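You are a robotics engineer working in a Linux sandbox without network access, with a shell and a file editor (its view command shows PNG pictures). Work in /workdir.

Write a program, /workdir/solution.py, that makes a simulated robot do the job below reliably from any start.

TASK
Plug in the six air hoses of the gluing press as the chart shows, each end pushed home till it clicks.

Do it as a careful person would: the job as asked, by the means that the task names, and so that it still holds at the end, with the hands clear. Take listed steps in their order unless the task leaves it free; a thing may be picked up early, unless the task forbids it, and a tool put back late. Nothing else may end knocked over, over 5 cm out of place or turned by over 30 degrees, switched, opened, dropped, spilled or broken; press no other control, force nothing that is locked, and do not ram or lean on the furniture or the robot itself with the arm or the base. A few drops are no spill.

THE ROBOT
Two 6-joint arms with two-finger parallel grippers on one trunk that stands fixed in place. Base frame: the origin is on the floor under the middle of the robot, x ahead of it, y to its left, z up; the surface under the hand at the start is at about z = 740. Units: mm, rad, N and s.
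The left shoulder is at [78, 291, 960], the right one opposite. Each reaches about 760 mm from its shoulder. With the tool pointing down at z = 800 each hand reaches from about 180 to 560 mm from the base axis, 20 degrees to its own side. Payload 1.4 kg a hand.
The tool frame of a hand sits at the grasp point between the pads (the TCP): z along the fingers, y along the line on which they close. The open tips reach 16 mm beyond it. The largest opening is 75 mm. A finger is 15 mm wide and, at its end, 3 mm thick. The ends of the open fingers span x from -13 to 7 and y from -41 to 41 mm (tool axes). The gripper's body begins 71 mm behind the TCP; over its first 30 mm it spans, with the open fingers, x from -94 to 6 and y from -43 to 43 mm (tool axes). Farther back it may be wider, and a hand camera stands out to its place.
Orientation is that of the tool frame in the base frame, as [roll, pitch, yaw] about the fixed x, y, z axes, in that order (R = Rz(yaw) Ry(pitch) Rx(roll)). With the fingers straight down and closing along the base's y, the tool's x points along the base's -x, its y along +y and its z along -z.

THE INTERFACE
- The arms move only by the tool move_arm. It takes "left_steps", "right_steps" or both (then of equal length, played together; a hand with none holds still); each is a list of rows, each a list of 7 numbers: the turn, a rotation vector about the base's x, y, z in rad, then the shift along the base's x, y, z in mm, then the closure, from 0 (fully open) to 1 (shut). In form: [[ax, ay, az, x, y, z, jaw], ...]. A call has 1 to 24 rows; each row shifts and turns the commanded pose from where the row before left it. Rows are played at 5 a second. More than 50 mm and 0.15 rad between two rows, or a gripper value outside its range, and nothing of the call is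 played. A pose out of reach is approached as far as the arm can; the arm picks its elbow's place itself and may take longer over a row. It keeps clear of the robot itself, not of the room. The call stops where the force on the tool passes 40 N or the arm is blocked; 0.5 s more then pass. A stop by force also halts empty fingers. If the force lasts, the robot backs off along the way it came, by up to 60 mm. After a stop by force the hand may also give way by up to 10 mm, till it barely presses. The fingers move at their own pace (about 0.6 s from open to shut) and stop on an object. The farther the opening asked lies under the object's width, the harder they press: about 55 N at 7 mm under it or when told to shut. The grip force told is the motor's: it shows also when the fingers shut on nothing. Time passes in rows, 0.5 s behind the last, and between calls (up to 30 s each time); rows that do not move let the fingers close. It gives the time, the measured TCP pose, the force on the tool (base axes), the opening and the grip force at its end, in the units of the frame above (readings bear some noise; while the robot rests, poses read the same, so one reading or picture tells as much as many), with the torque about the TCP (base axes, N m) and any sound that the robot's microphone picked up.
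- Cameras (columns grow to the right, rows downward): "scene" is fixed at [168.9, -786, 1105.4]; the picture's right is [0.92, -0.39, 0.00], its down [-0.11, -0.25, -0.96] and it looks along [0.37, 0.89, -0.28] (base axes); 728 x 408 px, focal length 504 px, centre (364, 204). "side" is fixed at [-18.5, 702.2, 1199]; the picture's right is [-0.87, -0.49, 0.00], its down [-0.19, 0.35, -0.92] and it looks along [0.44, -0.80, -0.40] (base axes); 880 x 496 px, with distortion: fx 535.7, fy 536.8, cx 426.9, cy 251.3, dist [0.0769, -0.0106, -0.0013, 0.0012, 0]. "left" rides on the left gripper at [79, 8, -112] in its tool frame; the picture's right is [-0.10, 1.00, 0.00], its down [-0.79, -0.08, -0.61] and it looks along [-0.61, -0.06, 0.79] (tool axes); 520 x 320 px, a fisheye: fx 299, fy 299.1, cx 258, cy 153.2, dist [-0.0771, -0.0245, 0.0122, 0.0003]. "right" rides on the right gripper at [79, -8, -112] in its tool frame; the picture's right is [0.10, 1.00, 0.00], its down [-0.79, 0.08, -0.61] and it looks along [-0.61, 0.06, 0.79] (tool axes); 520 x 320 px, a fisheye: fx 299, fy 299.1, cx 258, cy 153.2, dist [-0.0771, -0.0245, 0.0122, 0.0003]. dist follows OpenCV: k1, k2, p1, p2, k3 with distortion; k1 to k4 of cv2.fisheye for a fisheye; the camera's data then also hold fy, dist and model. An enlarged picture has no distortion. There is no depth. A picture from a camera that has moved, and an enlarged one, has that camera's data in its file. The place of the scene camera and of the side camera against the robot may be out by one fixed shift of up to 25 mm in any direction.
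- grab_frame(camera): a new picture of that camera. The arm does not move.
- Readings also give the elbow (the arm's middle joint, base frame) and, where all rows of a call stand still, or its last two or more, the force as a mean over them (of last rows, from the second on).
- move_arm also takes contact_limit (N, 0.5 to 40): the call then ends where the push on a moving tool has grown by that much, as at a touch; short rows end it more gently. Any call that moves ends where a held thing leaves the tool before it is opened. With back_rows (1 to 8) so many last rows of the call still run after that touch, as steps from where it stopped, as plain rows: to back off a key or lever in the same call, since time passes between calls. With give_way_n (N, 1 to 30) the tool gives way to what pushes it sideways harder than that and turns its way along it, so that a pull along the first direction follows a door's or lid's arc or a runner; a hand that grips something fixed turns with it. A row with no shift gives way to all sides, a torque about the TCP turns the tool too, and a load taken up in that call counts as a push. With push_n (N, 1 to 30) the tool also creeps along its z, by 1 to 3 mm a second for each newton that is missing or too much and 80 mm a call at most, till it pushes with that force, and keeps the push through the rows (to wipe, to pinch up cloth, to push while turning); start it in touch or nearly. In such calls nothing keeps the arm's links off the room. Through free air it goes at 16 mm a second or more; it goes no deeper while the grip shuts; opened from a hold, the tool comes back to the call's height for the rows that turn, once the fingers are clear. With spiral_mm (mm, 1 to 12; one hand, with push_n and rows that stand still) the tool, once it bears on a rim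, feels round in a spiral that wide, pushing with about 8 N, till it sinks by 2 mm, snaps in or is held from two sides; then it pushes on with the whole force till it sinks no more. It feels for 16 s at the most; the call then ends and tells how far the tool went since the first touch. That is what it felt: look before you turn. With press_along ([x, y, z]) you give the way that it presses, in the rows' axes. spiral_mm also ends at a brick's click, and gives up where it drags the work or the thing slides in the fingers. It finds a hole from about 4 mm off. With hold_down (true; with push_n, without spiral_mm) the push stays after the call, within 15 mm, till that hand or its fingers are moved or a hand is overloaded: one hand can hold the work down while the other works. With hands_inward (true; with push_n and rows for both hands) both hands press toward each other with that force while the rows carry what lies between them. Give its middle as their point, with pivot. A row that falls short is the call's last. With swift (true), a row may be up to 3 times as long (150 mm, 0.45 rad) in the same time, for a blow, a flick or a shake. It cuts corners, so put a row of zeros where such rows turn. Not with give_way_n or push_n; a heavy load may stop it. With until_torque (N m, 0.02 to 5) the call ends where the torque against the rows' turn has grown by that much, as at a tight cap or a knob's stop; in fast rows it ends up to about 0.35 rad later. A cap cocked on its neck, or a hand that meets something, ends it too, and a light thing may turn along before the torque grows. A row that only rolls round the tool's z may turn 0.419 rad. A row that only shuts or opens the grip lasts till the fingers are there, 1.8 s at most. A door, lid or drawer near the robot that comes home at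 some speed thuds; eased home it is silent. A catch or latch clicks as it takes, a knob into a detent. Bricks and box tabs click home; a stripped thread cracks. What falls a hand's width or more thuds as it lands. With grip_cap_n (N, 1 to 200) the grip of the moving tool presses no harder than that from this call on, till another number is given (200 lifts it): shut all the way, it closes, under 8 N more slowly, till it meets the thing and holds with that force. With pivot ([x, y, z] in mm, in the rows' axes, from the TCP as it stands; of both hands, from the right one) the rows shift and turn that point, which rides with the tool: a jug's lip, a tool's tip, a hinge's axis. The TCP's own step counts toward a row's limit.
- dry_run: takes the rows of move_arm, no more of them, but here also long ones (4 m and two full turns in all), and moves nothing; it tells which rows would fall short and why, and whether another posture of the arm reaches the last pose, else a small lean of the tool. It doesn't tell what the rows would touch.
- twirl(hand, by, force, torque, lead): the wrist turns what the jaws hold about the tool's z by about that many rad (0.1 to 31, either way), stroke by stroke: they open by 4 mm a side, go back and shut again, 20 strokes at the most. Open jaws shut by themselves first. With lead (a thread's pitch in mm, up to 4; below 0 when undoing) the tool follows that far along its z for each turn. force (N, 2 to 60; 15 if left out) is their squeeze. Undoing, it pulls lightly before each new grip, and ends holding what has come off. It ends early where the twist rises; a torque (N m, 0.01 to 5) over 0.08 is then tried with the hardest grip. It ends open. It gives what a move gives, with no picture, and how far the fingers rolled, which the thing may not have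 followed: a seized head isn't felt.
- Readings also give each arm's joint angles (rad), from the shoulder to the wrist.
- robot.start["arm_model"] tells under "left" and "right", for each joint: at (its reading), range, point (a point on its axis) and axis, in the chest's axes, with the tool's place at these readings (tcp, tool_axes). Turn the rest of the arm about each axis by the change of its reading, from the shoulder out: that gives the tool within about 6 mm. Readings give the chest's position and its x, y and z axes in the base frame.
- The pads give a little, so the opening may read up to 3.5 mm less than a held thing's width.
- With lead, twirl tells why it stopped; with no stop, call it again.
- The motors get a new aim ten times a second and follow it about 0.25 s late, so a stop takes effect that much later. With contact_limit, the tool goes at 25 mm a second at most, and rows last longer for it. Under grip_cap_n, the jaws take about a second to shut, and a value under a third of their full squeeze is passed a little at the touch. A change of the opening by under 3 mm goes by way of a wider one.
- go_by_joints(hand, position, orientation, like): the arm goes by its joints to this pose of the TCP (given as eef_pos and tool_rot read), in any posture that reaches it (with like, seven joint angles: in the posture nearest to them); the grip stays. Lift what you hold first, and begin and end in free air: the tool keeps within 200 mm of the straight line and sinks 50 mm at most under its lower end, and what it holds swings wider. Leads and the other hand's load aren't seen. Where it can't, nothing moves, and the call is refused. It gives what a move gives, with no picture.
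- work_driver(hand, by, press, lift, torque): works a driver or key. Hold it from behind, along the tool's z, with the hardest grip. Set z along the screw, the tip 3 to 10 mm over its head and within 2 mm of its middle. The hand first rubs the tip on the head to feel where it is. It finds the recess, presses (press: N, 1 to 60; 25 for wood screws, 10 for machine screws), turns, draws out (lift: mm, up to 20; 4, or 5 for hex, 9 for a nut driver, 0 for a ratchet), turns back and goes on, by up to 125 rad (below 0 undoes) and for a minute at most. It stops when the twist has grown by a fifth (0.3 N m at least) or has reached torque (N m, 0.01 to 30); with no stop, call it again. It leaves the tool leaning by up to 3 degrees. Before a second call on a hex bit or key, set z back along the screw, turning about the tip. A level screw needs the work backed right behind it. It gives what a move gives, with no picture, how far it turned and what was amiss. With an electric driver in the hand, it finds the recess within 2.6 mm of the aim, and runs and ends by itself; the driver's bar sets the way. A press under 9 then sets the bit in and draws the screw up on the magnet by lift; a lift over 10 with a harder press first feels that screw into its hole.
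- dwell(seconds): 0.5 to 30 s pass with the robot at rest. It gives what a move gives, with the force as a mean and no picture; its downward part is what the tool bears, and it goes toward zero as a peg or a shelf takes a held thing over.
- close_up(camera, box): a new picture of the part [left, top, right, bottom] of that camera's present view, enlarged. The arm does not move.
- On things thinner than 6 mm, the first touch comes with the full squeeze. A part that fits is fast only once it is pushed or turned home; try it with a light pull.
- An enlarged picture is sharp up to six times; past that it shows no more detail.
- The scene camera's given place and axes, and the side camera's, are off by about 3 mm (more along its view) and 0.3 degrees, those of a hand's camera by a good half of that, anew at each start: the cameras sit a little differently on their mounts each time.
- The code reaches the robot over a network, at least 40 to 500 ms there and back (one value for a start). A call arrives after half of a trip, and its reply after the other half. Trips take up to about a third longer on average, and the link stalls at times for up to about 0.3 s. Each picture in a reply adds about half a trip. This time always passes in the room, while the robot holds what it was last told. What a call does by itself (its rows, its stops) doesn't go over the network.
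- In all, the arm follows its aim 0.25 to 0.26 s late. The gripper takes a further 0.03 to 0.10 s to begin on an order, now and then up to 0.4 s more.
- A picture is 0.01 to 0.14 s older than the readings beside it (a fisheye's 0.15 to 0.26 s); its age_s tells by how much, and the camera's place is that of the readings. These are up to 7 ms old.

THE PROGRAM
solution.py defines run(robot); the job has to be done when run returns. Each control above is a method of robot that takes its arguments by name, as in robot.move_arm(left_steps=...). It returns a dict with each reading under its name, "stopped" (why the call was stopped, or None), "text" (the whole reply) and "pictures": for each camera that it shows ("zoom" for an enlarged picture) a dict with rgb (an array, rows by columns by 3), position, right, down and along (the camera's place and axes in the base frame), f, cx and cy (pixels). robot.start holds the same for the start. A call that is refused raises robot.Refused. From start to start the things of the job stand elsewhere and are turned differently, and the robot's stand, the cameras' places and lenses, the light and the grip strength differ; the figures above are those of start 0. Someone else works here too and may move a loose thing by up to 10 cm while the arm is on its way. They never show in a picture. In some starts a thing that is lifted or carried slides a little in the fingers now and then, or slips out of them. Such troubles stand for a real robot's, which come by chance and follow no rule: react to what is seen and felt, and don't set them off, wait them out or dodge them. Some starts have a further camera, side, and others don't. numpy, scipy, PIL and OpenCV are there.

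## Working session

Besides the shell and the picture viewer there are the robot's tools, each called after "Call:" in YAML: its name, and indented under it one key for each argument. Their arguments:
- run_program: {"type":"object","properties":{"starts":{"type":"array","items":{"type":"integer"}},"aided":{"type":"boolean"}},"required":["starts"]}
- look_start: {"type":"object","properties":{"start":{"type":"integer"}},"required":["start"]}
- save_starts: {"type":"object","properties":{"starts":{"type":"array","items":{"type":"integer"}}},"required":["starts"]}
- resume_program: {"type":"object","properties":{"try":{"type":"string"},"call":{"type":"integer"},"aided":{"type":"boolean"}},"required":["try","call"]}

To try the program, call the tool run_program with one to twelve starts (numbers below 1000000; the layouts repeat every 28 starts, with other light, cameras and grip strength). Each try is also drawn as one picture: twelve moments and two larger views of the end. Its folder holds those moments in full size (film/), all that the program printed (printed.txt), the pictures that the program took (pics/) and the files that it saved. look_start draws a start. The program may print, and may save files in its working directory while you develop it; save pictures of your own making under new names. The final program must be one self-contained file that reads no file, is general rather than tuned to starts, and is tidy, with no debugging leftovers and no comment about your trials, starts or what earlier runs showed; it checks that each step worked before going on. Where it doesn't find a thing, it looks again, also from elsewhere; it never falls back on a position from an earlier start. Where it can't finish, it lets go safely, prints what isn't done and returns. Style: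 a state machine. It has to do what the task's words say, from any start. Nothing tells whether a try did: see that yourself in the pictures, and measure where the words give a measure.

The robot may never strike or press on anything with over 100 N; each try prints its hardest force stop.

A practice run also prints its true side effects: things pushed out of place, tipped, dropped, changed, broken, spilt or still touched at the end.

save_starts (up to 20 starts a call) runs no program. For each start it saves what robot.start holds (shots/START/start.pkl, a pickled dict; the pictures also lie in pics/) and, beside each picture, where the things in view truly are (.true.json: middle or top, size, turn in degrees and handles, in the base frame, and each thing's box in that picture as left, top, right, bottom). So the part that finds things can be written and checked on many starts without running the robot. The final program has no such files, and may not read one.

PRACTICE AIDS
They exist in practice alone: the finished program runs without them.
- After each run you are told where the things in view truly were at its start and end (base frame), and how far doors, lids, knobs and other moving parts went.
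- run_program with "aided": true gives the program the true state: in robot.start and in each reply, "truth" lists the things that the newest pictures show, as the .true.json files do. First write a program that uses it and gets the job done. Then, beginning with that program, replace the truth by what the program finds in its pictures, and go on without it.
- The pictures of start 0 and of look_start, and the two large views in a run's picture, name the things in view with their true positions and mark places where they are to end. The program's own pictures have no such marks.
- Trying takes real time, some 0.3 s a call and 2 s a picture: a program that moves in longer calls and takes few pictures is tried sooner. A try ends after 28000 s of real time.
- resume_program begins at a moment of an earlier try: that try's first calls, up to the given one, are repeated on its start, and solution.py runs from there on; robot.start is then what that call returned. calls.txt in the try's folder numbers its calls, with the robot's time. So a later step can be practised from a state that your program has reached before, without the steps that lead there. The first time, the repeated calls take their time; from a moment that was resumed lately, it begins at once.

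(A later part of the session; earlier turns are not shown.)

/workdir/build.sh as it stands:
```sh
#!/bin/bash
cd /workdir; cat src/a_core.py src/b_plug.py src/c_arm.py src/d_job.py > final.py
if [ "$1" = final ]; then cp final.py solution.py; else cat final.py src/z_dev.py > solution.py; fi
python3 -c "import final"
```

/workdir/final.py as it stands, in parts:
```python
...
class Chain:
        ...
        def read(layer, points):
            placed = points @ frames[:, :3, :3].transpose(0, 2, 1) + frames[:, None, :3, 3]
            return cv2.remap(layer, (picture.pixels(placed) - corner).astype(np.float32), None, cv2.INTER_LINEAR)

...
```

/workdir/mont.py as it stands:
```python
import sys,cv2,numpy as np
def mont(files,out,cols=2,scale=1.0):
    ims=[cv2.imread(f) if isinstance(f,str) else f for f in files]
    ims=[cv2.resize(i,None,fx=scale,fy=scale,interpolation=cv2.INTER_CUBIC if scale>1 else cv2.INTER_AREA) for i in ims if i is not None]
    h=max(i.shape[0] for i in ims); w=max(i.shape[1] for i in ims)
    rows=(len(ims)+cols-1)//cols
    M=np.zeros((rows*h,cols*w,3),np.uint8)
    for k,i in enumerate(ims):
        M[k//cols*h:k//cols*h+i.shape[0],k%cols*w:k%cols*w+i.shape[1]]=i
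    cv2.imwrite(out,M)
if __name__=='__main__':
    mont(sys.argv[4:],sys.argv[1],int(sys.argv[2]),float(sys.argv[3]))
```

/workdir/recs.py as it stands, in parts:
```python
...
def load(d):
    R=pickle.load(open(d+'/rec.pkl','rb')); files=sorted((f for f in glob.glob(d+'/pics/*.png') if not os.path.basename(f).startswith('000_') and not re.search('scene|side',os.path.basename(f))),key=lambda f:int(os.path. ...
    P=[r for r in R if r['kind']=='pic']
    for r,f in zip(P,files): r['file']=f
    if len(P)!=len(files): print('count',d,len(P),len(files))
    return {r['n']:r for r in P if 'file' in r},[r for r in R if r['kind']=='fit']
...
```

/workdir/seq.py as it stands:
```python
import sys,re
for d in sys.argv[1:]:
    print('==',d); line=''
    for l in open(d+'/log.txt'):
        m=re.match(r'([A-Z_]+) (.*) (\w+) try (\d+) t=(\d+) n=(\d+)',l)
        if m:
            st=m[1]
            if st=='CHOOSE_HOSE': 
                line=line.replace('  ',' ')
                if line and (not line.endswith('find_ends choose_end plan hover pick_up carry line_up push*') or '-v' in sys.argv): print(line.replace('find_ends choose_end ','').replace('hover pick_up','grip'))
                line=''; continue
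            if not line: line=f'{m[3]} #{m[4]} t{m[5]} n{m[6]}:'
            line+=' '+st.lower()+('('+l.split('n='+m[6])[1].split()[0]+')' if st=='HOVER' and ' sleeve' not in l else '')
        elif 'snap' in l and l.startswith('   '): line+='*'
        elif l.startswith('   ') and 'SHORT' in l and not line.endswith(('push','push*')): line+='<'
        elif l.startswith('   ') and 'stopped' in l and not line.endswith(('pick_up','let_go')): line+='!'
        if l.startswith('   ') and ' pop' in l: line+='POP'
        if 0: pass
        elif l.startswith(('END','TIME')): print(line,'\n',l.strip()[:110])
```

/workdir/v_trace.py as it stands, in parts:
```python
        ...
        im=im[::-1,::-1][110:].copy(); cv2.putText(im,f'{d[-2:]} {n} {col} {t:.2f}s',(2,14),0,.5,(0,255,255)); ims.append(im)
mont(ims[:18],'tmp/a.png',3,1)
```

```bash
cd /workdir; sed -i "s/line.replace('find_ends choose_end ','').replace('hover pick_up','grip')/re.sub(r'hover(\\\\S*) pick_up',r'grip\\\\1',line.replace('find_ends choose_end ',''))/" seq.py; for s in 1 2 3 4 5 6 7 8; do python3 mock.py $s 0.$((s%5*2)) 2>&1 | sort | uniq -c | sort -rn | cut -c1-150| head -6; done; python3 seq.py tmp/mock | cut -c1-150
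```

```text
      1 t 630 []
      2 unreachable right find_ends 261 h123 [ 0.7  1.3  0.3  1.5  0.9 -1.4]
      1 unreachable right find_ends 261 h123 [ 0.7  1.3  0.3  1.4  0.9 -1.4]
      1 t 909 []
      1 unreachable right find_ends 228 h0 [1.2 1.3 0.3 1.3 2.2 1. ]
      1 t 945 []
      3 unreachable right let_go 222 h102 [ 0.9  1.7  0.3  1.4  1.7 -0.9]
      2 unreachable right let_go 222 h102 [ 0.9  1.6  0.3  1.4  1.7 -0.9]
      1 unreachable right relay 220 h131 [ 0.9  1.4  0.3  1.5  1.7 -1.4]
      1 unreachable right relay 220 h123 [ 0.9  1.4  0.3  1.5  1.7 -1.3]
      1 unreachable right relay 220 h116 [ 0.9  1.4  0.3  1.5  1.7 -1.2]
      1 unreachable right relay 220 h109 [ 0.9  1.5  0.3  1.5  1.7 -1. ]
      1 t 519 []
      1 t 578 []
      2 body left lift 500 19
      2 body left lift 500 18
      1 t 807 []
      1 t 1054 []
== tmp/mock
None #0 t0 n0: get_bearings
black #1 t16 n14: plan plan_relay grip(hose) relay let_go
blue #2 t146 n120: plan grip carry let_go
blue #3 t164 n135: plan plan_relay grip(hose) relay let_go
green #1 t221 n190: plan grip
green #2 t235 n204: plan grip
green #4 t277 n245: plan grip carry line_up push line_up let_go
green #5 t324 n285: plan grip
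white #1 t365 n325: plan grip carry line_up push line_up let_go
white #2 t417 n367: plan plan_relay grip(hose) relay let_go
white #3 t440 n387: plan grip
white #5 t483 n429: plan grip
red #1 t526 n468: plan_lift grip(hose) lift lay_down
red #2 t561 n493: plan plan_relay grip(nut)
red #3 t581 n511: plan plan_relay grip relay let_go
red #4 t600 n531: plan plan_relay grip(nut) relay let_go
red #5 t621 n552: plan grip
red #7 t664 n593: plan plan_relay grip(hose) relay let_go
red #8 t692 n613: plan grip
red #9 t704 n626: plan grip carry line_up push line_up let_go
yellow #1 t785 n694: plan_lift grip(hose) lift lay_down
yellow #2 t823 n719: plan_lift grip(hose) lift lay_down
yellow #3 t875 n754: plan plan_relay grip(nut) relay let_go
yellow #5 t931 n803: plan plan_relay grip relay let_go
yellow #6 t960 n824: plan plan_relay grip(hose)
yellow #7 t974 n839: plan plan_relay grip(nut) relay let_go
yellow #8 t994 n859: plan grip
yellow #9 t1036 n899: inspect finish 
 END open [] {'black': 3, 'blue': 4, 'green': 6, 'white': 6, 'red': 10, 'yellow': 9}
```

```bash
cd /workdir
./build.sh
```

```text
(no output)
```

Call:
run_program:
  starts: [86,89,91,96,102,104,106,107,84,93,98,110]
  aided: true

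```text
start 86: the program ran to its end; ended at 1274 s after 762 calls; force stops 0; side effects: none; picture: runs/016_start86/film.png
truly, at the start (base frame, mm): yellow air hose middle [256.0, 344.0, 743.0]; yellow hose plug middle [381.0, 299.0, 747.0], turned -120.0 degrees; yellow hose plug middle [354.0, 262.0, 747.0], turned -120.0 degrees; blue air hose middle [300.0, 246.0, 743.0]; blue hose plug middle [424.0, 204.0, 747.0], turned -120.0 degrees; blue hose plug middle [395.0, 158.0, 747.0], turned -122.0 degrees; green air hose middle [352.0, 53.0, 743.0]; green hose plug middle [481.0, 69.0, 747.0], turned -95.0 degrees; green hose plug middle [477.0, 15.0, 747.0], turned -95.0 degrees; black air hose middle [344.0, -105.0, 743.0]; black hose plug middle [456.0, -39.0, 747.0], turned -71.0 degrees; black hose plug middle [473.0, -90.0, 747.0], turned -71.0 degrees; red air hose middle [328.0, -211.0, 744.0]; red hose plug middle [434.0, -174.0, 747.0], turned -62.0 degrees; red hose plug middle [460.0, -222.0, 747.0], turned -62.0 degrees; white air hose middle [265.0, -220.0, 743.0]
truly, at the end (base frame, mm): yellow air hose middle [412.0, -186.0, 763.0]; yellow hose plug middle [526.0, -305.0, 772.0], turned 89.0 degrees; yellow hose plug middle [526.0, -67.0, 772.0], turned 90.0 degrees; blue air hose middle [402.0, 128.0, 750.0]; blue hose plug middle [526.0, 162.0, 772.0], turned -90.0 degrees; blue hose plug middle [526.0, 85.0, 772.0], turned -90.0 degrees; green air hose middle [425.0, 141.0, 755.0]; green hose plug middle [526.0, 285.0, 772.0], turned -90.0 degrees; green hose plug middle [525.0, 9.0, 772.0], turned -90.0 degrees; black air hose middle [400.0, -145.0, 753.0]; black hose plug middle [526.0, -105.0, 772.0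], turned -90.0 degrees; black hose plug middle [526.0, -182.0, 772.0], turned -90.0 degrees; red air hose middle [414.0, 139.0, 758.0]; red hose plug middle [526.0, 47.0, 772.0], turned 90.0 degrees; red hose plug middle [526.0, 245.0, 772.0], turned 90.0 degrees; white air hose middle [412.0, -149.0, 759.0]

start 89: the program ran to its end; ended at 1224 s after 655 calls; force stops 0; side effects: none; picture: runs/016_start89/film.png
truly, at the start (base frame, mm): yellow air hose middle [306.0, 308.0, 743.0]; yellow hose plug middle [437.0, 309.0, 747.0], turned -101.0 degrees; yellow hose plug middle [426.0, 256.0, 747.0], turned -101.0 degrees; blue air hose middle [269.0, 149.0, 743.0]; blue hose plug middle [400.0, 157.0, 747.0], turned -99.0 degrees; blue hose plug middle [392.0, 103.0, 747.0], turned -99.0 degrees; green air hose middle [358.0, 59.0, 743.0]; green hose plug middle [483.0, 104.0, 747.0], turned -87.0 degrees; green hose plug middle [486.0, 50.0, 747.0], turned -87.0 degrees; black air hose middle [329.0, -83.0, 743.0]; black hose plug middle [439.0, -14.0, 747.0], turned -70.0 degrees; black hose plug middle [458.0, -64.0, 747.0], turned -70.0 degrees; red air hose middle [348.0, -189.0, 744.0]; red hose plug middle [456.0, -125.0, 747.0], turned -71.0 degrees; red hose plug middle [481.0, -172.0, 747.0], turned -77.0 degrees; white air hose middle [321.0, -237.0, 744.0]
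truly, at the end (base frame, mm): yellow air hose middle [420.0, -191.0, 764.0]; yellow hose plug middle [526.0, -305.0, 772.0], turned 13.0 degrees; yellow hose plug middle [526.0, -67.0, 772.0], turned 90.0 degrees; blue air hose middle [401.0, 126.0, 754.0]; blue hose plug middle [526.0, 162.0, 772.0], turned -90.0 degrees; blue hose plug middle [526.0, 85.0, 772.0], turned -90.0 degrees; green air hose middle [422.0, 156.0, 757.0]; green hose plug middle [526.0, 285.0, 772.0], turned -90.0 degrees; green hose plug middle [526.0, 9.0, 772.0], turned -90.0 degrees; black air hose middle [402.0, -148.0, 753.0]; black hose plug middle [526.0, -105.0, 772.0], turned -89.0 degrees; black hose plug middle [526.0, -182.0, 772.0], turned -90.0 degrees; red air hose middle [413.0, 162.0, 765.0]; red hose plug middle [526.0, 47.0, 772.0], turned 90.0 degrees; red hose plug middle [526.0, 245.0, 772.0], turned 89.0 degrees; white air hose middle [413.0, -149.0, 757.0]

start 91: the program ran to its end; ended at 865 s after 569 calls; force stops 0; side effects: none; picture: runs/016_start91/film.png
truly, at the start (base frame, mm): yellow air hose middle [320.0, 199.0, 745.0]; yellow hose plug middle [412.0, 290.0, 747.0], turned -57.0 degrees; yellow hose plug middle [444.0, 246.0, 747.0], turned -57.0 degrees; blue air hose middle [359.0, 237.0, 743.0]; blue hose plug middle [483.0, 193.0, 747.0], turned -121.0 degrees; blue hose plug middle [454.0, 147.0, 747.0], turned -121.0 degrees; green air hose middle [294.0, 32.0, 743.0]; green hose plug middle [424.0, 44.0, 747.0], turned -97.0 degrees; green hose plug middle [418.0, -9.0, 747.0], turned -97.0 degrees; black air hose middle [354.0, -58.0, 743.0]; black hose plug middle [480.0, -12.0, 747.0], turned -90.0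 degrees; black hose plug middle [479.0, -66.0, 747.0], turned -90.0 degrees; red air hose middle [290.0, -168.0, 743.0]; red hose plug middle [418.0, -148.0, 747.0], turned -93.0 degrees; red hose plug middle [415.0, -202.0, 747.0], turned -93.0 degrees; white air hose middle [355.0, -262.0, 743.0]
truly, at the end (base frame, mm): yellow air hose middle [416.0, -185.0, 757.0]; yellow hose plug middle [526.0, -67.0, 772.0], turned -90.0 degrees; yellow hose plug middle [526.0, -305.0, 772.0], turned -92.0 degrees; blue air hose middle [400.0, 120.0, 756.0]; blue hose plug middle [526.0, 162.0, 772.0], turned -90.0 degrees; blue hose plug middle [526.0, 85.0, 772.0], turned -90.0 degrees; green air hose middle [420.0, 144.0, 764.0]; green hose plug middle [526.0, 285.0, 772.0], turned -89.0 degrees; green hose plug middle [526.0, 9.0, 772.0], turned -91.0 degrees; black air hose middle [401.0, -151.0, 753.0]; black hose plug middle [526.0, -105.0, 772.0], turned -90.0 degrees; black hose plug middle [526.0, -182.0, 772.0], turned -90.0 degrees; red air hose middle [407.0, 145.0, 764.0]; red hose plug middle [526.0, 47.0, 772.0], turned 90.0 degrees; red hose plug middle [525.0, 245.0, 772.0], turned 91.0 degrees; white air hose middle [419.0, -155.0, 770.0]

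start 96: the program ran to its end; ended at 1404 s after 773 calls; force stops 0; side effects: none; picture: runs/016_start96/film.png
truly, at the start (base frame, mm): yellow air hose middle [305.0, 351.0, 743.0]; yellow hose plug middle [433.0, 322.0, 747.0], turned -115.0 degrees; yellow hose plug middle [410.0, 273.0, 747.0], turned -115.0 degrees; blue air hose middle [259.0, 208.0, 743.0]; blue hose plug middle [381.0, 162.0, 747.0], turned -123.0 degrees; blue hose plug middle [352.0, 117.0, 747.0], turned -123.0 degrees; green air hose middle [365.0, 139.0, 745.0]; green hose plug middle [491.0, 152.0, 747.0], turned -93.0 degrees; green hose plug middle [488.0, 98.0, 747.0], turned -93.0 degrees; black air hose middle [337.0, 20.0, 743.0]; black hose plug middle [464.0, 51.0, 747.0], turned -88.0 degrees; black hose plug middle [466.0, -3.0, 747.0], turned -88.0 degrees; red air hose middle [351.0, -151.0, 743.0]; red hose plug middle [476.0, -188.0, 747.0], turned -118.0 degrees; red hose plug middle [451.0, -235.0, 747.0], turned -118.0 degrees; white air hose middle [308.0, -337.0, 743.0]
truly, at the end (base frame, mm): yellow air hose middle [386.0, -178.0, 752.0]; yellow hose plug middle [439.0, -4.0, 748.0], turned -73.0 degrees; yellow hose plug middle [526.0, -305.0, 772.0], turned -90.0 degrees; blue air hose middle [443.0, 90.0, 758.0]; blue hose plug middle [526.0, 162.0, 772.0], turned -90.0 degrees; blue hose plug middle [526.0, 85.0, 772.0], turned -91.0 degrees; green air hose middle [420.0, 147.0, 753.0]; green hose plug middle [526.0, 285.0, 772.0], turned -90.0 degrees; green hose plug middle [526.0, 9.0, 772.0], turned -90.0 degrees; black air hose middle [400.0, -146.0, 753.0]; black hose plug middle [526.0, -105.0, 772.0], turned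 -90.0 degrees; black hose plug middle [525.0, -182.0, 772.0], turned -90.0 degrees; red air hose middle [426.0, 141.0, 763.0]; red hose plug middle [526.0, 47.0, 772.0], turned -90.0 degrees; red hose plug middle [526.0, 245.0, 772.0], turned 91.0 degrees; white air hose middle [412.0, -137.0, 760.0]

start 102: the program ran to its end; ended at 870 s after 551 calls; force stops 0; side effects: none; picture: runs/016_start102/film.png
truly, at the start (base frame, mm): yellow air hose middle [271.0, 357.0, 744.0]; yellow hose plug middle [391.0, 304.0, 747.0], turned -126.0 degrees; yellow hose plug middle [359.0, 260.0, 747.0], turned -126.0 degrees; blue air hose middle [370.0, 245.0, 743.0]; blue hose plug middle [492.0, 199.0, 747.0], turned -123.0 degrees; blue hose plug middle [463.0, 153.0, 747.0], turned -123.0 degrees; green air hose middle [332.0, 0.0, 743.0]; green hose plug middle [436.0, 79.0, 747.0], turned -65.0 degrees; green hose plug middle [459.0, 30.0, 747.0], turned -65.0 degrees; black air hose middle [323.0, -84.0, 743.0]; black hose plug middle [442.0, -31.0, 747.0], turned -78.0 degrees; black hose plug middle [453.0, -83.0, 747.0], turned -78.0 degrees; red air hose middle [307.0, -205.0, 743.0]; red hose plug middle [433.0, -172.0, 747.0], turned -87.0 degrees; red hose plug middle [436.0, -226.0, 747.0], turned -87.0 degrees; white air hose middle [318.0, -338.0, 743.0]
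truly, at the end (base frame, mm): yellow air hose middle [413.0, -188.0, 761.0]; yellow hose plug middle [526.0, -67.0, 772.0], turned -89.0 degrees; yellow hose plug middle [526.0, -305.0, 772.0], turned -90.0 degrees; blue air hose middle [403.0, 140.0, 752.0]; blue hose plug middle [526.0, 162.0, 772.0], turned -90.0 degrees; blue hose plug middle [526.0, 85.0, 772.0], turned -90.0 degrees; green air hose middle [420.0, 148.0, 756.0]; green hose plug middle [526.0, 285.0, 772.0], turned -90.0 degrees; green hose plug middle [526.0, 9.0, 772.0], turned -91.0 degrees; black air hose middle [401.0, -149.0, 753.0]; black hose plug middle [526.0, -105.0, 772.0], turned -90.0 degrees; black hose plug middle [526.0, -182.0, 772.0], turned -90.0 degrees; red air hose middle [409.0, 146.0, 759.0]; red hose plug middle [526.0, 47.0, 772.0], turned 90.0 degrees; red hose plug middle [526.0, 245.0, 772.0], turned 90.0 degrees; white air hose middle [413.0, -148.0, 757.0]

start 104: the program ran to its end; ended at 1405 s after 848 calls; force stops 0; side effects: yellow hose a is still touched; picture: runs/016_start104/film.png
truly, at the start (base frame, mm): yellow air hose middle [356.0, 327.0, 744.0]; yellow hose plug middle [479.0, 371.0, 747.0], turned -81.0 degrees; yellow hose plug middle [487.0, 317.0, 747.0], turned -83.0 degrees; blue air hose middle [311.0, 251.0, 744.0]; blue hose plug middle [434.0, 216.0, 747.0], turned -119.0 degrees; blue hose plug middle [415.0, 167.0, 747.0], turned -118.0 degrees; green air hose middle [327.0, 89.0, 743.0]; green hose plug middle [456.0, 69.0, 747.0], turned -111.0 degrees; green hose plug middle [437.0, 19.0, 747.0], turned -111.0 degrees; black air hose middle [334.0, -25.0, 743.0]; black hose plug middle [458.0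, -67.0, 747.0], turned -120.0 degrees; black hose plug middle [430.0, -113.0, 747.0], turned -120.0 degrees; red air hose middle [259.0, -178.0, 743.0]; red hose plug middle [386.0, -155.0, 747.0], turned -92.0 degrees; red hose plug middle [386.0, -210.0, 747.0], turned -92.0 degrees; white air hose middle [344.0, -207.0, 743.0]
truly, at the end (base frame, mm): yellow air hose middle [231.0, -108.0, 760.0]; yellow hose plug middle [307.0, -111.0, 780.0], turned 114.0 degrees; yellow hose plug middle [338.0, 12.0, 747.0], turned 126.0 degrees; blue air hose middle [404.0, 136.0, 752.0]; blue hose plug middle [526.0, 162.0, 772.0], turned -90.0 degrees; blue hose plug middle [526.0, 85.0, 772.0], turned -90.0 degrees; green air hose middle [421.0, 149.0, 758.0]; green hose plug middle [526.0, 9.0, 771.0], turned 90.0 degrees; green hose plug middle [526.0, 285.0, 772.0], turned 91.0 degrees; black air hose middle [401.0, -143.0, 754.0]; black hose plug middle [526.0, -105.0, 772.0], turned -90.0 degrees; black hose plug middle [526.0, -182.0, 772.0], turned -90.0 degrees; red air hose middle [409.0, 148.0, 761.0]; red hose plug middle [525.0, 245.0, 772.0], turned -90.0 degrees; red hose plug middle [526.0, 47.0, 772.0], turned -91.0 degrees; white air hose middle [413.0, -146.0, 756.0]

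start 106: the program ran to its end; ended at 832 s after 523 calls; force stops 0; side effects: none; picture: runs/016_start106/film.png
truly, at the start (base frame, mm): yellow air hose middle [266.0, 296.0, 743.0]; yellow hose plug middle [391.0, 334.0, 747.0], turned -85.0 degrees; yellow hose plug middle [396.0, 280.0, 747.0], turned -85.0 degrees; blue air hose middle [266.0, 138.0, 743.0]; blue hose plug middle [396.0, 157.0, 747.0], turned -94.0 degrees; blue hose plug middle [392.0, 103.0, 747.0], turned -94.0 degrees; green air hose middle [354.0, 79.0, 743.0]; green hose plug middle [485.0, 104.0, 747.0], turned -121.0 degrees; green hose plug middle [458.0, 57.0, 747.0], turned -121.0 degrees; black air hose middle [368.0, -26.0, 743.0]; black hose plug middle [496.0, -4.0, 747.0], turned -92.0 degrees; black hose plug middle [495.0, -58.0, 747.0], turned -92.0 degrees; red air hose middle [359.0, -122.0, 743.0]; red hose plug middle [489.0, -127.0, 747.0], turned -104.0 degrees; red hose plug middle [476.0, -180.0, 747.0], turned -104.0 degrees; white air hose middle [318.0, -298.0, 743.0]
truly, at the end (base frame, mm): yellow air hose middle [413.0, -187.0, 757.0]; yellow hose plug middle [526.0, -67.0, 772.0], turned -89.0 degrees; yellow hose plug middle [525.0, -305.0, 772.0], turned -90.0 degrees; blue air hose middle [402.0, 137.0, 753.0]; blue hose plug middle [526.0, 162.0, 772.0], turned -90.0 degrees; blue hose plug middle [526.0, 85.0, 772.0], turned -90.0 degrees; green air hose middle [428.0, 135.0, 756.0]; green hose plug middle [526.0, 285.0, 772.0], turned -90.0 degrees; green hose plug middle [526.0, 9.0, 772.0], turned -90.0 degrees; black air hose middle [401.0, -144.0, 753.0]; black hose plug middle [526.0, -105.0, 772.0], turned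 -90.0 degrees; black hose plug middle [526.0, -182.0, 772.0], turned -90.0 degrees; red air hose middle [408.0, 148.0, 757.0]; red hose plug middle [526.0, 245.0, 772.0], turned -90.0 degrees; red hose plug middle [526.0, 47.0, 772.0], turned -90.0 degrees; white air hose middle [415.0, -144.0, 757.0]

start 107: the program ran to its end; ended at 1050 s after 680 calls; force stops 0; side effects: none; picture: runs/016_start107/film.png
truly, at the start (base frame, mm): yellow air hose middle [274.0, 159.0, 744.0]; yellow hose plug middle [390.0, 226.0, 747.0], turned -71.0 degrees; yellow hose plug middle [401.0, 172.0, 747.0], turned -70.0 degrees; blue air hose middle [339.0, 146.0, 747.0]; blue hose plug middle [470.0, 170.0, 747.0], turned -97.0 degrees; blue hose plug middle [459.0, 116.0, 747.0], turned -98.0 degrees; green air hose middle [345.0, 111.0, 743.0]; green hose plug middle [464.0, 59.0, 747.0], turned -124.0 degrees; green hose plug middle [434.0, 14.0, 747.0], turned -123.0 degrees; black air hose middle [300.0, -65.0, 743.0]; black hose plug middle [427.0, -37.0, 747.0], turned -90.0 degrees; black hose plug middle [428.0, -91.0, 747.0], turned -90.0 degrees; red air hose middle [277.0, -244.0, 745.0]; red hose plug middle [385.0, -169.0, 747.0], turned -65.0 degrees; red hose plug middle [402.0, -219.0, 747.0], turned -65.0 degrees; white air hose middle [337.0, -274.0, 743.0]
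truly, at the end (base frame, mm): yellow air hose middle [417.0, -189.0, 760.0]; yellow hose plug middle [526.0, -67.0, 772.0], turned -89.0 degrees; yellow hose plug middle [526.0, -305.0, 772.0], turned 90.0 degrees; blue air hose middle [403.0, 104.0, 759.0]; blue hose plug middle [526.0, 162.0, 772.0], turned -90.0 degrees; blue hose plug middle [526.0, 85.0, 772.0], turned -90.0 degrees; green air hose middle [429.0, 149.0, 767.0]; green hose plug middle [525.0, 9.0, 772.0], turned 87.0 degrees; green hose plug middle [526.0, 285.0, 772.0], turned -90.0 degrees; black air hose middle [400.0, -143.0, 753.0]; black hose plug middle [526.0, -105.0, 772.0], turned -89.0 degrees; black hose plug middle [525.0, -182.0, 772.0], turned -90.0 degrees; red air hose middle [445.0, 169.0, 770.0]; red hose plug middle [526.0, 245.0, 772.0], turned -89.0 degrees; red hose plug middle [525.0, 47.0, 772.0], turned 92.0 degrees; white air hose middle [412.0, -150.0, 760.0]

start 84: the program ran to its end; ended at 1017 s after 633 calls; force stops 0; side effects: none; picture: runs/016_start84/film.png
truly, at the start (base frame, mm): yellow air hose middle [297.0, 329.0, 743.0]; yellow hose plug middle [422.0, 289.0, 747.0], turned -120.0 degrees; yellow hose plug middle [395.0, 242.0, 747.0], turned -120.0 degrees; blue air hose middle [351.0, 191.0, 743.0]; blue hose plug middle [474.0, 236.0, 747.0], turned -82.0 degrees; blue hose plug middle [482.0, 183.0, 747.0], turned -82.0 degrees; green air hose middle [356.0, 82.0, 743.0]; green hose plug middle [485.0, 65.0, 747.0], turned -109.0 degrees; green hose plug middle [467.0, 14.0, 747.0], turned -109.0 degrees; black air hose middle [353.0, -12.0, 743.0]; black hose plug middle [477.0, -53.0, 747.0], turned -120.0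 degrees; black hose plug middle [450.0, -99.0, 747.0], turned -120.0 degrees; red air hose middle [351.0, -168.0, 743.0]; red hose plug middle [481.0, -153.0, 747.0], turned -95.0 degrees; red hose plug middle [476.0, -206.0, 747.0], turned -95.0 degrees; white air hose middle [341.0, -286.0, 743.0]
truly, at the end (base frame, mm): yellow air hose middle [413.0, -183.0, 760.0]; yellow hose plug middle [526.0, -67.0, 772.0], turned -89.0 degrees; yellow hose plug middle [526.0, -305.0, 772.0], turned -90.0 degrees; blue air hose middle [400.0, 124.0, 753.0]; blue hose plug middle [526.0, 162.0, 772.0], turned -90.0 degrees; blue hose plug middle [526.0, 85.0, 772.0], turned -90.0 degrees; green air hose middle [422.0, 148.0, 758.0]; green hose plug middle [526.0, 9.0, 772.0], turned 90.0 degrees; green hose plug middle [526.0, 285.0, 772.0], turned 90.0 degrees; black air hose middle [400.0, -141.0, 754.0]; black hose plug middle [526.0, -105.0, 772.0], turned -89.0 degrees; black hose plug middle [525.0, -182.0, 772.0], turned -90.0 degrees; red air hose middle [413.0, 162.0, 759.0]; red hose plug middle [526.0, 245.0, 772.0], turned -89.0 degrees; red hose plug middle [526.0, 47.0, 772.0], turned -90.0 degrees; white air hose middle [413.0, -146.0, 757.0]

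start 93: the program ran to its end; ended at 1403 s after 850 calls; force stops 0; side effects: none; picture: runs/016_start93/film.png
truly, at the start (base frame, mm): yellow air hose middle [310.0, 268.0, 743.0]; yellow hose plug middle [424.0, 332.0, 747.0], turned -73.0 degrees; yellow hose plug middle [440.0, 280.0, 747.0], turned -73.0 degrees; blue air hose middle [322.0, 174.0, 743.0]; blue hose plug middle [453.0, 167.0, 747.0], turned -105.0 degrees; blue hose plug middle [439.0, 115.0, 747.0], turned -105.0 degrees; green air hose middle [321.0, 32.0, 744.0]; green hose plug middle [445.0, 57.0, 747.0], turned -88.0 degrees; green hose plug middle [451.0, 6.0, 747.0], turned -95.0 degrees; black air hose middle [339.0, -18.0, 743.0]; black hose plug middle [466.0, -59.0, 747.0], turned -117.0 degrees; black hose plug middle [434.0, -101.0, 747.0], turned -111.0 degrees; red air hose middle [332.0, -201.0, 743.0]; red hose plug middle [454.0, -183.0, 747.0], turned -82.0 degrees; red hose plug middle [462.0, -236.0, 747.0], turned -82.0 degrees; white air hose middle [259.0, -248.0, 743.0]
truly, at the end (base frame, mm): yellow air hose middle [454.0, -198.0, 762.0]; yellow hose plug middle [526.0, -67.0, 772.0], turned -89.0 degrees; yellow hose plug middle [526.0, -305.0, 772.0], turned -90.0 degrees; blue air hose middle [401.0, 127.0, 752.0]; blue hose plug middle [526.0, 162.0, 772.0], turned -90.0 degrees; blue hose plug middle [526.0, 85.0, 772.0], turned -90.0 degrees; green air hose middle [452.0, 137.0, 764.0]; green hose plug middle [526.0, 285.0, 772.0], turned 91.0 degrees; green hose plug middle [526.0, 9.0, 772.0], turned 90.0 degrees; black air hose middle [401.0, -151.0, 753.0]; black hose plug middle [526.0, -105.0, 772.0], turned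 -90.0 degrees; black hose plug middle [525.0, -182.0, 772.0], turned -90.0 degrees; red air hose middle [410.0, 135.0, 763.0]; red hose plug middle [526.0, 47.0, 772.0], turned 90.0 degrees; red hose plug middle [526.0, 245.0, 772.0], turned 90.0 degrees; white air hose middle [414.0, -144.0, 754.0]

start 98: the program ran to its end; ended at 1056 s after 652 calls; force stops 0; side effects: none; picture: runs/016_start98/film.png
truly, at the start (base frame, mm): yellow air hose middle [359.0, 259.0, 743.0]; yellow hose plug middle [461.0, 341.0, 747.0], turned -63.0 degrees; yellow hose plug middle [485.0, 292.0, 747.0], turned -63.0 degrees; blue air hose middle [264.0, 150.0, 744.0]; blue hose plug middle [390.0, 200.0, 747.0], turned -77.0 degrees; blue hose plug middle [386.0, 159.0, 747.0], turned -74.0 degrees; green air hose middle [318.0, 98.0, 743.0]; green hose plug middle [446.0, 105.0, 747.0], turned -96.0 degrees; green hose plug middle [441.0, 51.0, 747.0], turned -99.0 degrees; black air hose middle [336.0, 1.0, 743.0]; black hose plug middle [466.0, -14.0, 747.0], turned -108.0 degrees; black hose plug middle [448.0, -65.0, 747.0], turned -108.0 degrees; red air hose middle [296.0, -233.0, 743.0]; red hose plug middle [413.0, -179.0, 747.0], turned -75.0 degrees; red hose plug middle [428.0, -231.0, 747.0], turned -75.0 degrees; white air hose middle [290.0, -326.0, 743.0]
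truly, at the end (base frame, mm): yellow air hose middle [413.0, -189.0, 760.0]; yellow hose plug middle [526.0, -305.0, 772.0], turned 88.0 degrees; yellow hose plug middle [526.0, -67.0, 772.0], turned 91.0 degrees; blue air hose middle [401.0, 126.0, 753.0]; blue hose plug middle [526.0, 162.0, 772.0], turned -90.0 degrees; blue hose plug middle [526.0, 85.0, 772.0], turned -90.0 degrees; green air hose middle [421.0, 153.0, 758.0]; green hose plug middle [525.0, 285.0, 772.0], turned -90.0 degrees; green hose plug middle [526.0, 9.0, 772.0], turned -90.0 degrees; black air hose middle [401.0, -148.0, 753.0]; black hose plug middle [526.0, -105.0, 772.0], turned -90.0 degrees; black hose plug middle [526.0, -182.0, 772.0], turned -90.0 degrees; red air hose middle [408.0, 147.0, 761.0]; red hose plug middle [525.0, 47.0, 772.0], turned 90.0 degrees; red hose plug middle [526.0, 245.0, 772.0], turned 90.0 degrees; white air hose middle [414.0, -130.0, 759.0]

start 110: the program ran to its end; ended at 979 s after 648 calls; force stops 0; side effects: none; picture: runs/016_start110/film.png
truly, at the start (base frame, mm): yellow air hose middle [347.0, 301.0, 743.0]; yellow hose plug middle [475.0, 331.0, 747.0], turned -89.0 degrees; yellow hose plug middle [476.0, 277.0, 747.0], turned -89.0 degrees; blue air hose middle [332.0, 153.0, 743.0]; blue hose plug middle [434.0, 235.0, 747.0], turned -63.0 degrees; blue hose plug middle [458.0, 186.0, 747.0], turned -63.0 degrees; green air hose middle [354.0, -33.0, 744.0]; green hose plug middle [458.0, 45.0, 747.0], turned -65.0 degrees; green hose plug middle [481.0, -3.0, 747.0], turned -65.0 degrees; black air hose middle [310.0, -81.0, 743.0]; black hose plug middle [439.0, -66.0, 747.0], turned -94.0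 degrees; black hose plug middle [434.0, -120.0, 747.0], turned -95.0 degrees; red air hose middle [263.0, -161.0, 743.0]; red hose plug middle [393.0, -160.0, 747.0], turned -101.0 degrees; red hose plug middle [382.0, -213.0, 747.0], turned -101.0 degrees; white air hose middle [354.0, -310.0, 743.0]
truly, at the end (base frame, mm): yellow air hose middle [414.0, -191.0, 757.0]; yellow hose plug middle [526.0, -67.0, 772.0], turned -90.0 degrees; yellow hose plug middle [526.0, -305.0, 772.0], turned -90.0 degrees; blue air hose middle [400.0, 124.0, 752.0]; blue hose plug middle [525.0, 162.0, 772.0], turned -90.0 degrees; blue hose plug middle [526.0, 85.0, 772.0], turned -90.0 degrees; green air hose middle [429.0, 149.0, 757.0]; green hose plug middle [525.0, 285.0, 772.0], turned -89.0 degrees; green hose plug middle [526.0, 9.0, 772.0], turned -90.0 degrees; black air hose middle [404.0, -144.0, 753.0]; black hose plug middle [526.0, -105.0, 772.0], turned -92.0 degrees; black hose plug middle [526.0, -182.0, 772.0], turned -90.0 degrees; red air hose middle [408.0, 145.0, 757.0]; red hose plug middle [526.0, 245.0, 772.0], turned -90.0 degrees; red hose plug middle [526.0, 47.0, 772.0], turned -90.0 degrees; white air hose middle [435.0, -146.0, 758.0]
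```

```bash
cd /workdir; cp -r src src_v3; python3 seq.py runs/016_* | sed -E 's/plan plan_relay/R:/; s/relay let_go/rl/; s/carry line_up/c/; s/ line_up//g' | cut -c1-130
```

```text
== runs/016_start102
None #0 t0 n0: get_bearings
blue #2 t174 n110: R: grip(hose)
red #1 t426 n284: plan_lift grip(hose) lift lay_down
red #2 t490 n309: plan grip c take_anew rl
yellow #1 t633 n404: plan_lift grip(hose) lift lay_down
yellow #2 t703 n431: R: grip rl
yellow #4 t843 n525: inspect finish 
 END open [] {'black': 2, 'blue': 3, 'green': 2, 'white': 2, 'red': 4, 'yellow': 4}
== runs/016_start104
None #0 t0 n0: get_bearings
blue #2 t179 n116: R: grip(hose) rl
green #1 t252 n167: R: hover(hose)
green #2 t265 n178: R: hover(hose)
green #3 t278 n189: R: grip(hose)
green #4 t298 n205: R: hover(hose)
green #5 t311 n216: R: grip(hose) rl
green #6 t346 n236: plan_lift grip(hose) lift lay_down
green #7 t410 n262: R: grip(nut) rl
green #9 t511 n318: R: grip(nut) rl
white #1 t594 n377: R: grip rl
white #2 t626 n398: plan_lift grip(hose) lift lay_down
white #3 t691 n423: R: grip(hose) rl
white #4 t725 n444: R: grip rl
red #1 t849 n530: plan_lift grip(hose) lift lay_down
red #2 t930 n568: R: grip rl
red #3 t965 n590: R: grip(nut) rl
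yellow #1 t1096 n681: plan_lift grip(hose) lift lay_down
yellow #2 t1176 n715: R: grip(hose) rl
yellow #3 t1218 n737: R: grip(hose) rl
yellow #4 t1254 n759: R: grip
yellow #5 t1277 n779: R: grip(hose) rl
yellow #6 t1312 n802: plan_lift grip(hose) lift lay_down
yellow #7 t1379 n829: find_ends choose_end R: hover pick_up 
 TIME
yellow #7 t1379 n829: find_ends choose_end R: hover pick_up 
 END open ['valve 5', 'right clamp shut'] {'black': 2, 'blue': 3, 'green': 10, 'white': 6, 'red': 5, 'yellow': 
== runs/016_start106
None #0 t0 n0: get_bearings
blue #1 t133 n80: R: grip(hose) rl
white #2 t399 n264: R: grip(hose) rl
red #1 t477 n313: plan_lift grip(hose) lift lay_down
yellow #1 t637 n406: plan_lift grip(hose) lift lay_down
yellow #3 t803 n497: inspect finish 
 END open [] {'black': 2, 'blue': 3, 'green': 2, 'white': 3, 'red': 3, 'yellow': 3}
== runs/016_start107
None #0 t0 n0: get_bearings
green #1 t213 n143: R: grip(nut) rl
green #3 t301 n197: R: grip(nut) rl
red #1 t479 n319: plan_lift grip(hose) lift lay_down
red #2 t543 n344: R: grip rl
red #4 t629 n400: R: grip rl
red #5 t665 n423: R: hover(hose)
red #6 t678 n436: R: hover(hose)
red #7 t694 n449: R: grip(hose) rl
yellow #1 t773 n506: plan_lift grip(hose) lift lay_down
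yellow #2 t837 n534: R: grip(nut) rl
yellow #3 t875 n557: R: grip rl
yellow #5 t1022 n654: inspect finish 
 END open [] {'black': 2, 'blue': 2, 'green': 4, 'white': 2, 'red': 8, 'yellow': 5}
== runs/016_start110
None #0 t0 n0: get_bearings
black #2 t85 n48: plan grip c push take_anew rl
black #3 t154 n100: R: grip(hose) rl
black #4 t188 n121: R: grip(hose) rl
green #2 t392 n276: R: grip(nut) rl
white #1 t482 n334: R: grip rl
red #1 t614 n422: plan_lift grip(hose) lift lay_down
red #3 t723 n480: R: hover(hose)
yellow #1 t784 n527: plan_lift grip(hose) lift lay_down
yellow #3 t953 n622: inspect finish 
 END open [] {'black': 5, 'blue': 2, 'green': 3, 'white': 3, 'red': 4, 'yellow': 3}
== runs/016_start84
None #0 t0 n0: get_bearings
green #1 t209 n147: R: grip(hose) rl
green #2 t244 n167: plan_lift grip(hose) lift lay_down
green #4 t361 n223: R: hover(hose)
green #5 t375 n233: R: hover(hose)
green #6 t390 n244: R: grip(hose)
green #7 t411 n259: R: grip rl
green #8 t442 n280: plan grip carry let_go
red #1 t608 n395: plan_lift grip(hose) lift lay_down
yellow #1 t768 n486: plan_lift grip(hose) lift lay_down
yellow #2 t840 n512: R: grip(hose)< relay< let_go
yellow #4 t991 n607: inspect finish 
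 END open [] {'black': 2, 'blue': 2, 'green': 9, 'white': 2, 'red': 3, 'yellow': 4}
== runs/016_start86
None #0 t0 n0: get_bearings
green #1 t232 n144: R: grip(nut)
green #2 t256 n162: R: grip rl
green #3 t291 n183: plan_lift grip(hose) lift lay_down
green #4 t356 n208: find_ends< choose_end R: grip rl
green #5 t395 n232: R: grip(hose) rl
white #1 t533 n315: R: grip(nut) rl
white #2 t572 n337: plan grip c push push!! let_go
red #1 t745 n457: plan_lift grip(hose) lift lay_down
red #2 t814 n482: plan grip c push take_anew rl
red #3 t904 n531: R: grip(nut) rl
yellow #1 t1035 n622: plan_lift hover(hose)
yellow #2 t1051 n635: plan_lift grip(hose) lift lay_down
yellow #3 t1128 n663: find_ends<< choose_end plan grip c push*
yellow #4 t1242 n736: inspect finish 
 END open [] {'black': 2, 'blue': 2, 'green': 7, 'white': 4, 'red': 5, 'yellow': 4}
== runs/016_start89
None #0 t0 n0: get_bearings
blue #1 t147 n79: R: grip(hose) rl
green #1 t281 n167: plan_lift grip(hose) lift lay_down
red #1 t574 n324: plan_lift grip(hose) lift lay_down
yellow #1 t755 n416: plan_lift grip(hose) lift lay_down
yellow #2 t834 n444: R: grip(hose) rl
yellow #3 t878 n465: R: grip(nut) rl
yellow #4 t912 n486: R: grip rl
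yellow #5 t950 n509: plan_lift grip(hose) lift lay_down
yellow #6 t1020 n536: R: grip rl
yellow #8 t1191 n629: inspect finish 
 END open [] {'black': 2, 'blue': 3, 'green': 3, 'white': 2, 'red': 3, 'yellow': 8}
== runs/016_start91
None #0 t0 n0: get_bearings
white #1 t301 n211: R: grip(nut) rl
white #3 t390 n266: R: grip(hose) rl
red #1 t472 n319: plan_lift grip(hose) lift lay_down
yellow #1 t633 n416: plan_lift grip(hose) lift lay_down
yellow #2 t702 n451: R: grip(hose) rl
yellow #4 t838 n543: inspect finish 
 END open [] {'black': 2, 'blue': 2, 'green': 2, 'white': 4, 'red': 3, 'yellow': 4}
== runs/016_start93
None #0 t0 n0: get_bearings
blue #2 t169 n110: R: grip(hose) rl
blue #3 t201 n129: R: grip rl
green #1 t273 n180: R: grip(hose)
green #2 t293 n196: R: grip rl
green #3 t325 n217: plan_lift hover(hose)
green #4 t342 n229: plan_lift grip(hose) lift lay_down
green #5 t403 n254: R: hover(hose)
green #6 t421 n266: R: grip(hose) rl
green #8 t508 n317: R: grip(hose) rl
white #1 t591 n371: R: grip rl
white #2 t628 n394: R: grip(hose) rl
white #3 t663 n414: R: grip(nut) rl
white #4 t695 n435: plan_lift grip(hose) lift lay_down
white #5 t763 n460: R: hover(hose)
white #6 t776 n471: R: grip rl
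red #1 t905 n555: plan_lift grip(hose) lift lay_down
red #3 t1028 n613: R: hover(hose)
red #4 t1042 n623: R: hover(hose)
red #5 t1056 n633: R: grip(hose) rl
yellow #1 t1131 n682: plan_lift grip(hose) lift lay_down
yellow #3 t1262 n748: R: grip(hose) rl
yellow #4 t1299 n768: R: grip rl
yellow #5 t1374 n824: inspect finish 
 TIME
yellow #5 t1374 n824: inspect finish 
 END open [] {'black': 2, 'blue': 4, 'green': 9, 'white': 8, 'red': 6, 'yellow': 5}
== runs/016_start96
None #0 t0 n0: get_bearings
blue #1 t157 n80: plan grip c take_anew rl
green #1 t305 n174: R: grip(hose) rl
red #1 t542 n325: plan_lift grip(hose) lift lay_down
red #2 t606 n350: R: grip rl
red #3 t645 n372: R: grip(hose) rl
red #4 t689 n395: plan_lift grip(hose) lift lay_down
red #5 t757 n423: R: grip rl
red #6 t799 n446: R: grip(nut) rl
yellow #1 t955 n537: plan_lift grip(hose) lift lay_down
yellow #2 t1033 n564: R: grip(nut) relay!! let_go
yellow #3 t1075 n590: R: grip(hose) rl
yellow #4 t1112 n612: R: grip rl
yellow #5 t1149 n635: plan_lift grip(hose) lift lay_down
yellow #6 t1219 n662: R: grip rl
yellow #8 t1324 n723: R: grip
yellow #9 t1354 n743: R: grip(hose) rl
yellow #10 t1397 n767: find_ends 
 TIME
yellow #10 t1397 n767: find_ends 
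 END open ['valve 5'] {'black': 2, 'blue': 3, 'green': 3, 'white': 2, 'red': 8, 'yellow': 10}
== runs/016_start98
None #0 t0 n0: get_bearings
green #1 t226 n148: plan_lift grip(hose) lift lay_down
white #1 t399 n243: R: grip(nut) rl
red #1 t533 n330: plan_lift grip(hose) lift lay_down
red #3 t654 n390: R: hover(hose)
yellow #1 t722 n440: plan_lift grip(hose) lift lay_down
yellow #2 t791 n467: R: hover(hose)
yellow #3 t812 n482: R: grip relay!! let_go
yellow #4 t848 n506: R: grip(hose)
yellow #5 t875 n525: R: hover(hose)
yellow #6 t890 n538: R: grip(hose) rl
yellow #8 t1027 n626: inspect finish 
 END open [] {'black': 2, 'blue': 2, 'green': 3, 'white': 3, 'red': 4, 'yellow': 8}
```

```bash
cd /workdir; cat > v_after.py <<'E'
"First wide view after a given state. usage: v_after.py STATE first count dirs"
from recs import *
ims=[]
for d in sys.argv[4:]:
    P,F=load(d); L=open(d+'/log.txt').read()
    for m in re.finditer(r'^%s .* n=(\d+)(.*)'%sys.argv[1],L,re.M):
        n=int(m[1]); r=next((r for k,r in P.items() if k>n and not r['zoom']),None)
        if r is None: continue
        im=cv2.imread(r['file']); im=np.clip(im*min(2,125/np.median(im)),0,255).astype(np.uint8)[::-1,::-1][130:,70:-70].copy()
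        h=re.findall(r'^LIFT .* n=\d+ (\d+)',L[:m.start()],re.M)
        cv2.putText(im,f"{d.split('start')[1]} {r['n']} {r['colour']} {h[-1] if h and sys.argv[1]=='LAY_DOWN' else ''}",(2,14),0,.5,(0,255,255)); ims.append(im)
a,k=int(sys.argv[2]),int(sys.argv[3]); print(len(ims))
mont(ims[a:a+k],'tmp/a.png',4,1)
E
sed -i "s/not re.search('scene|side',os.path.basename(f))/not re.search('scene|side',os.path.basename(f))/" recs.py; python3 v_after.py LAY_DOWN 0 24 runs/016_*
```

```text
36
```

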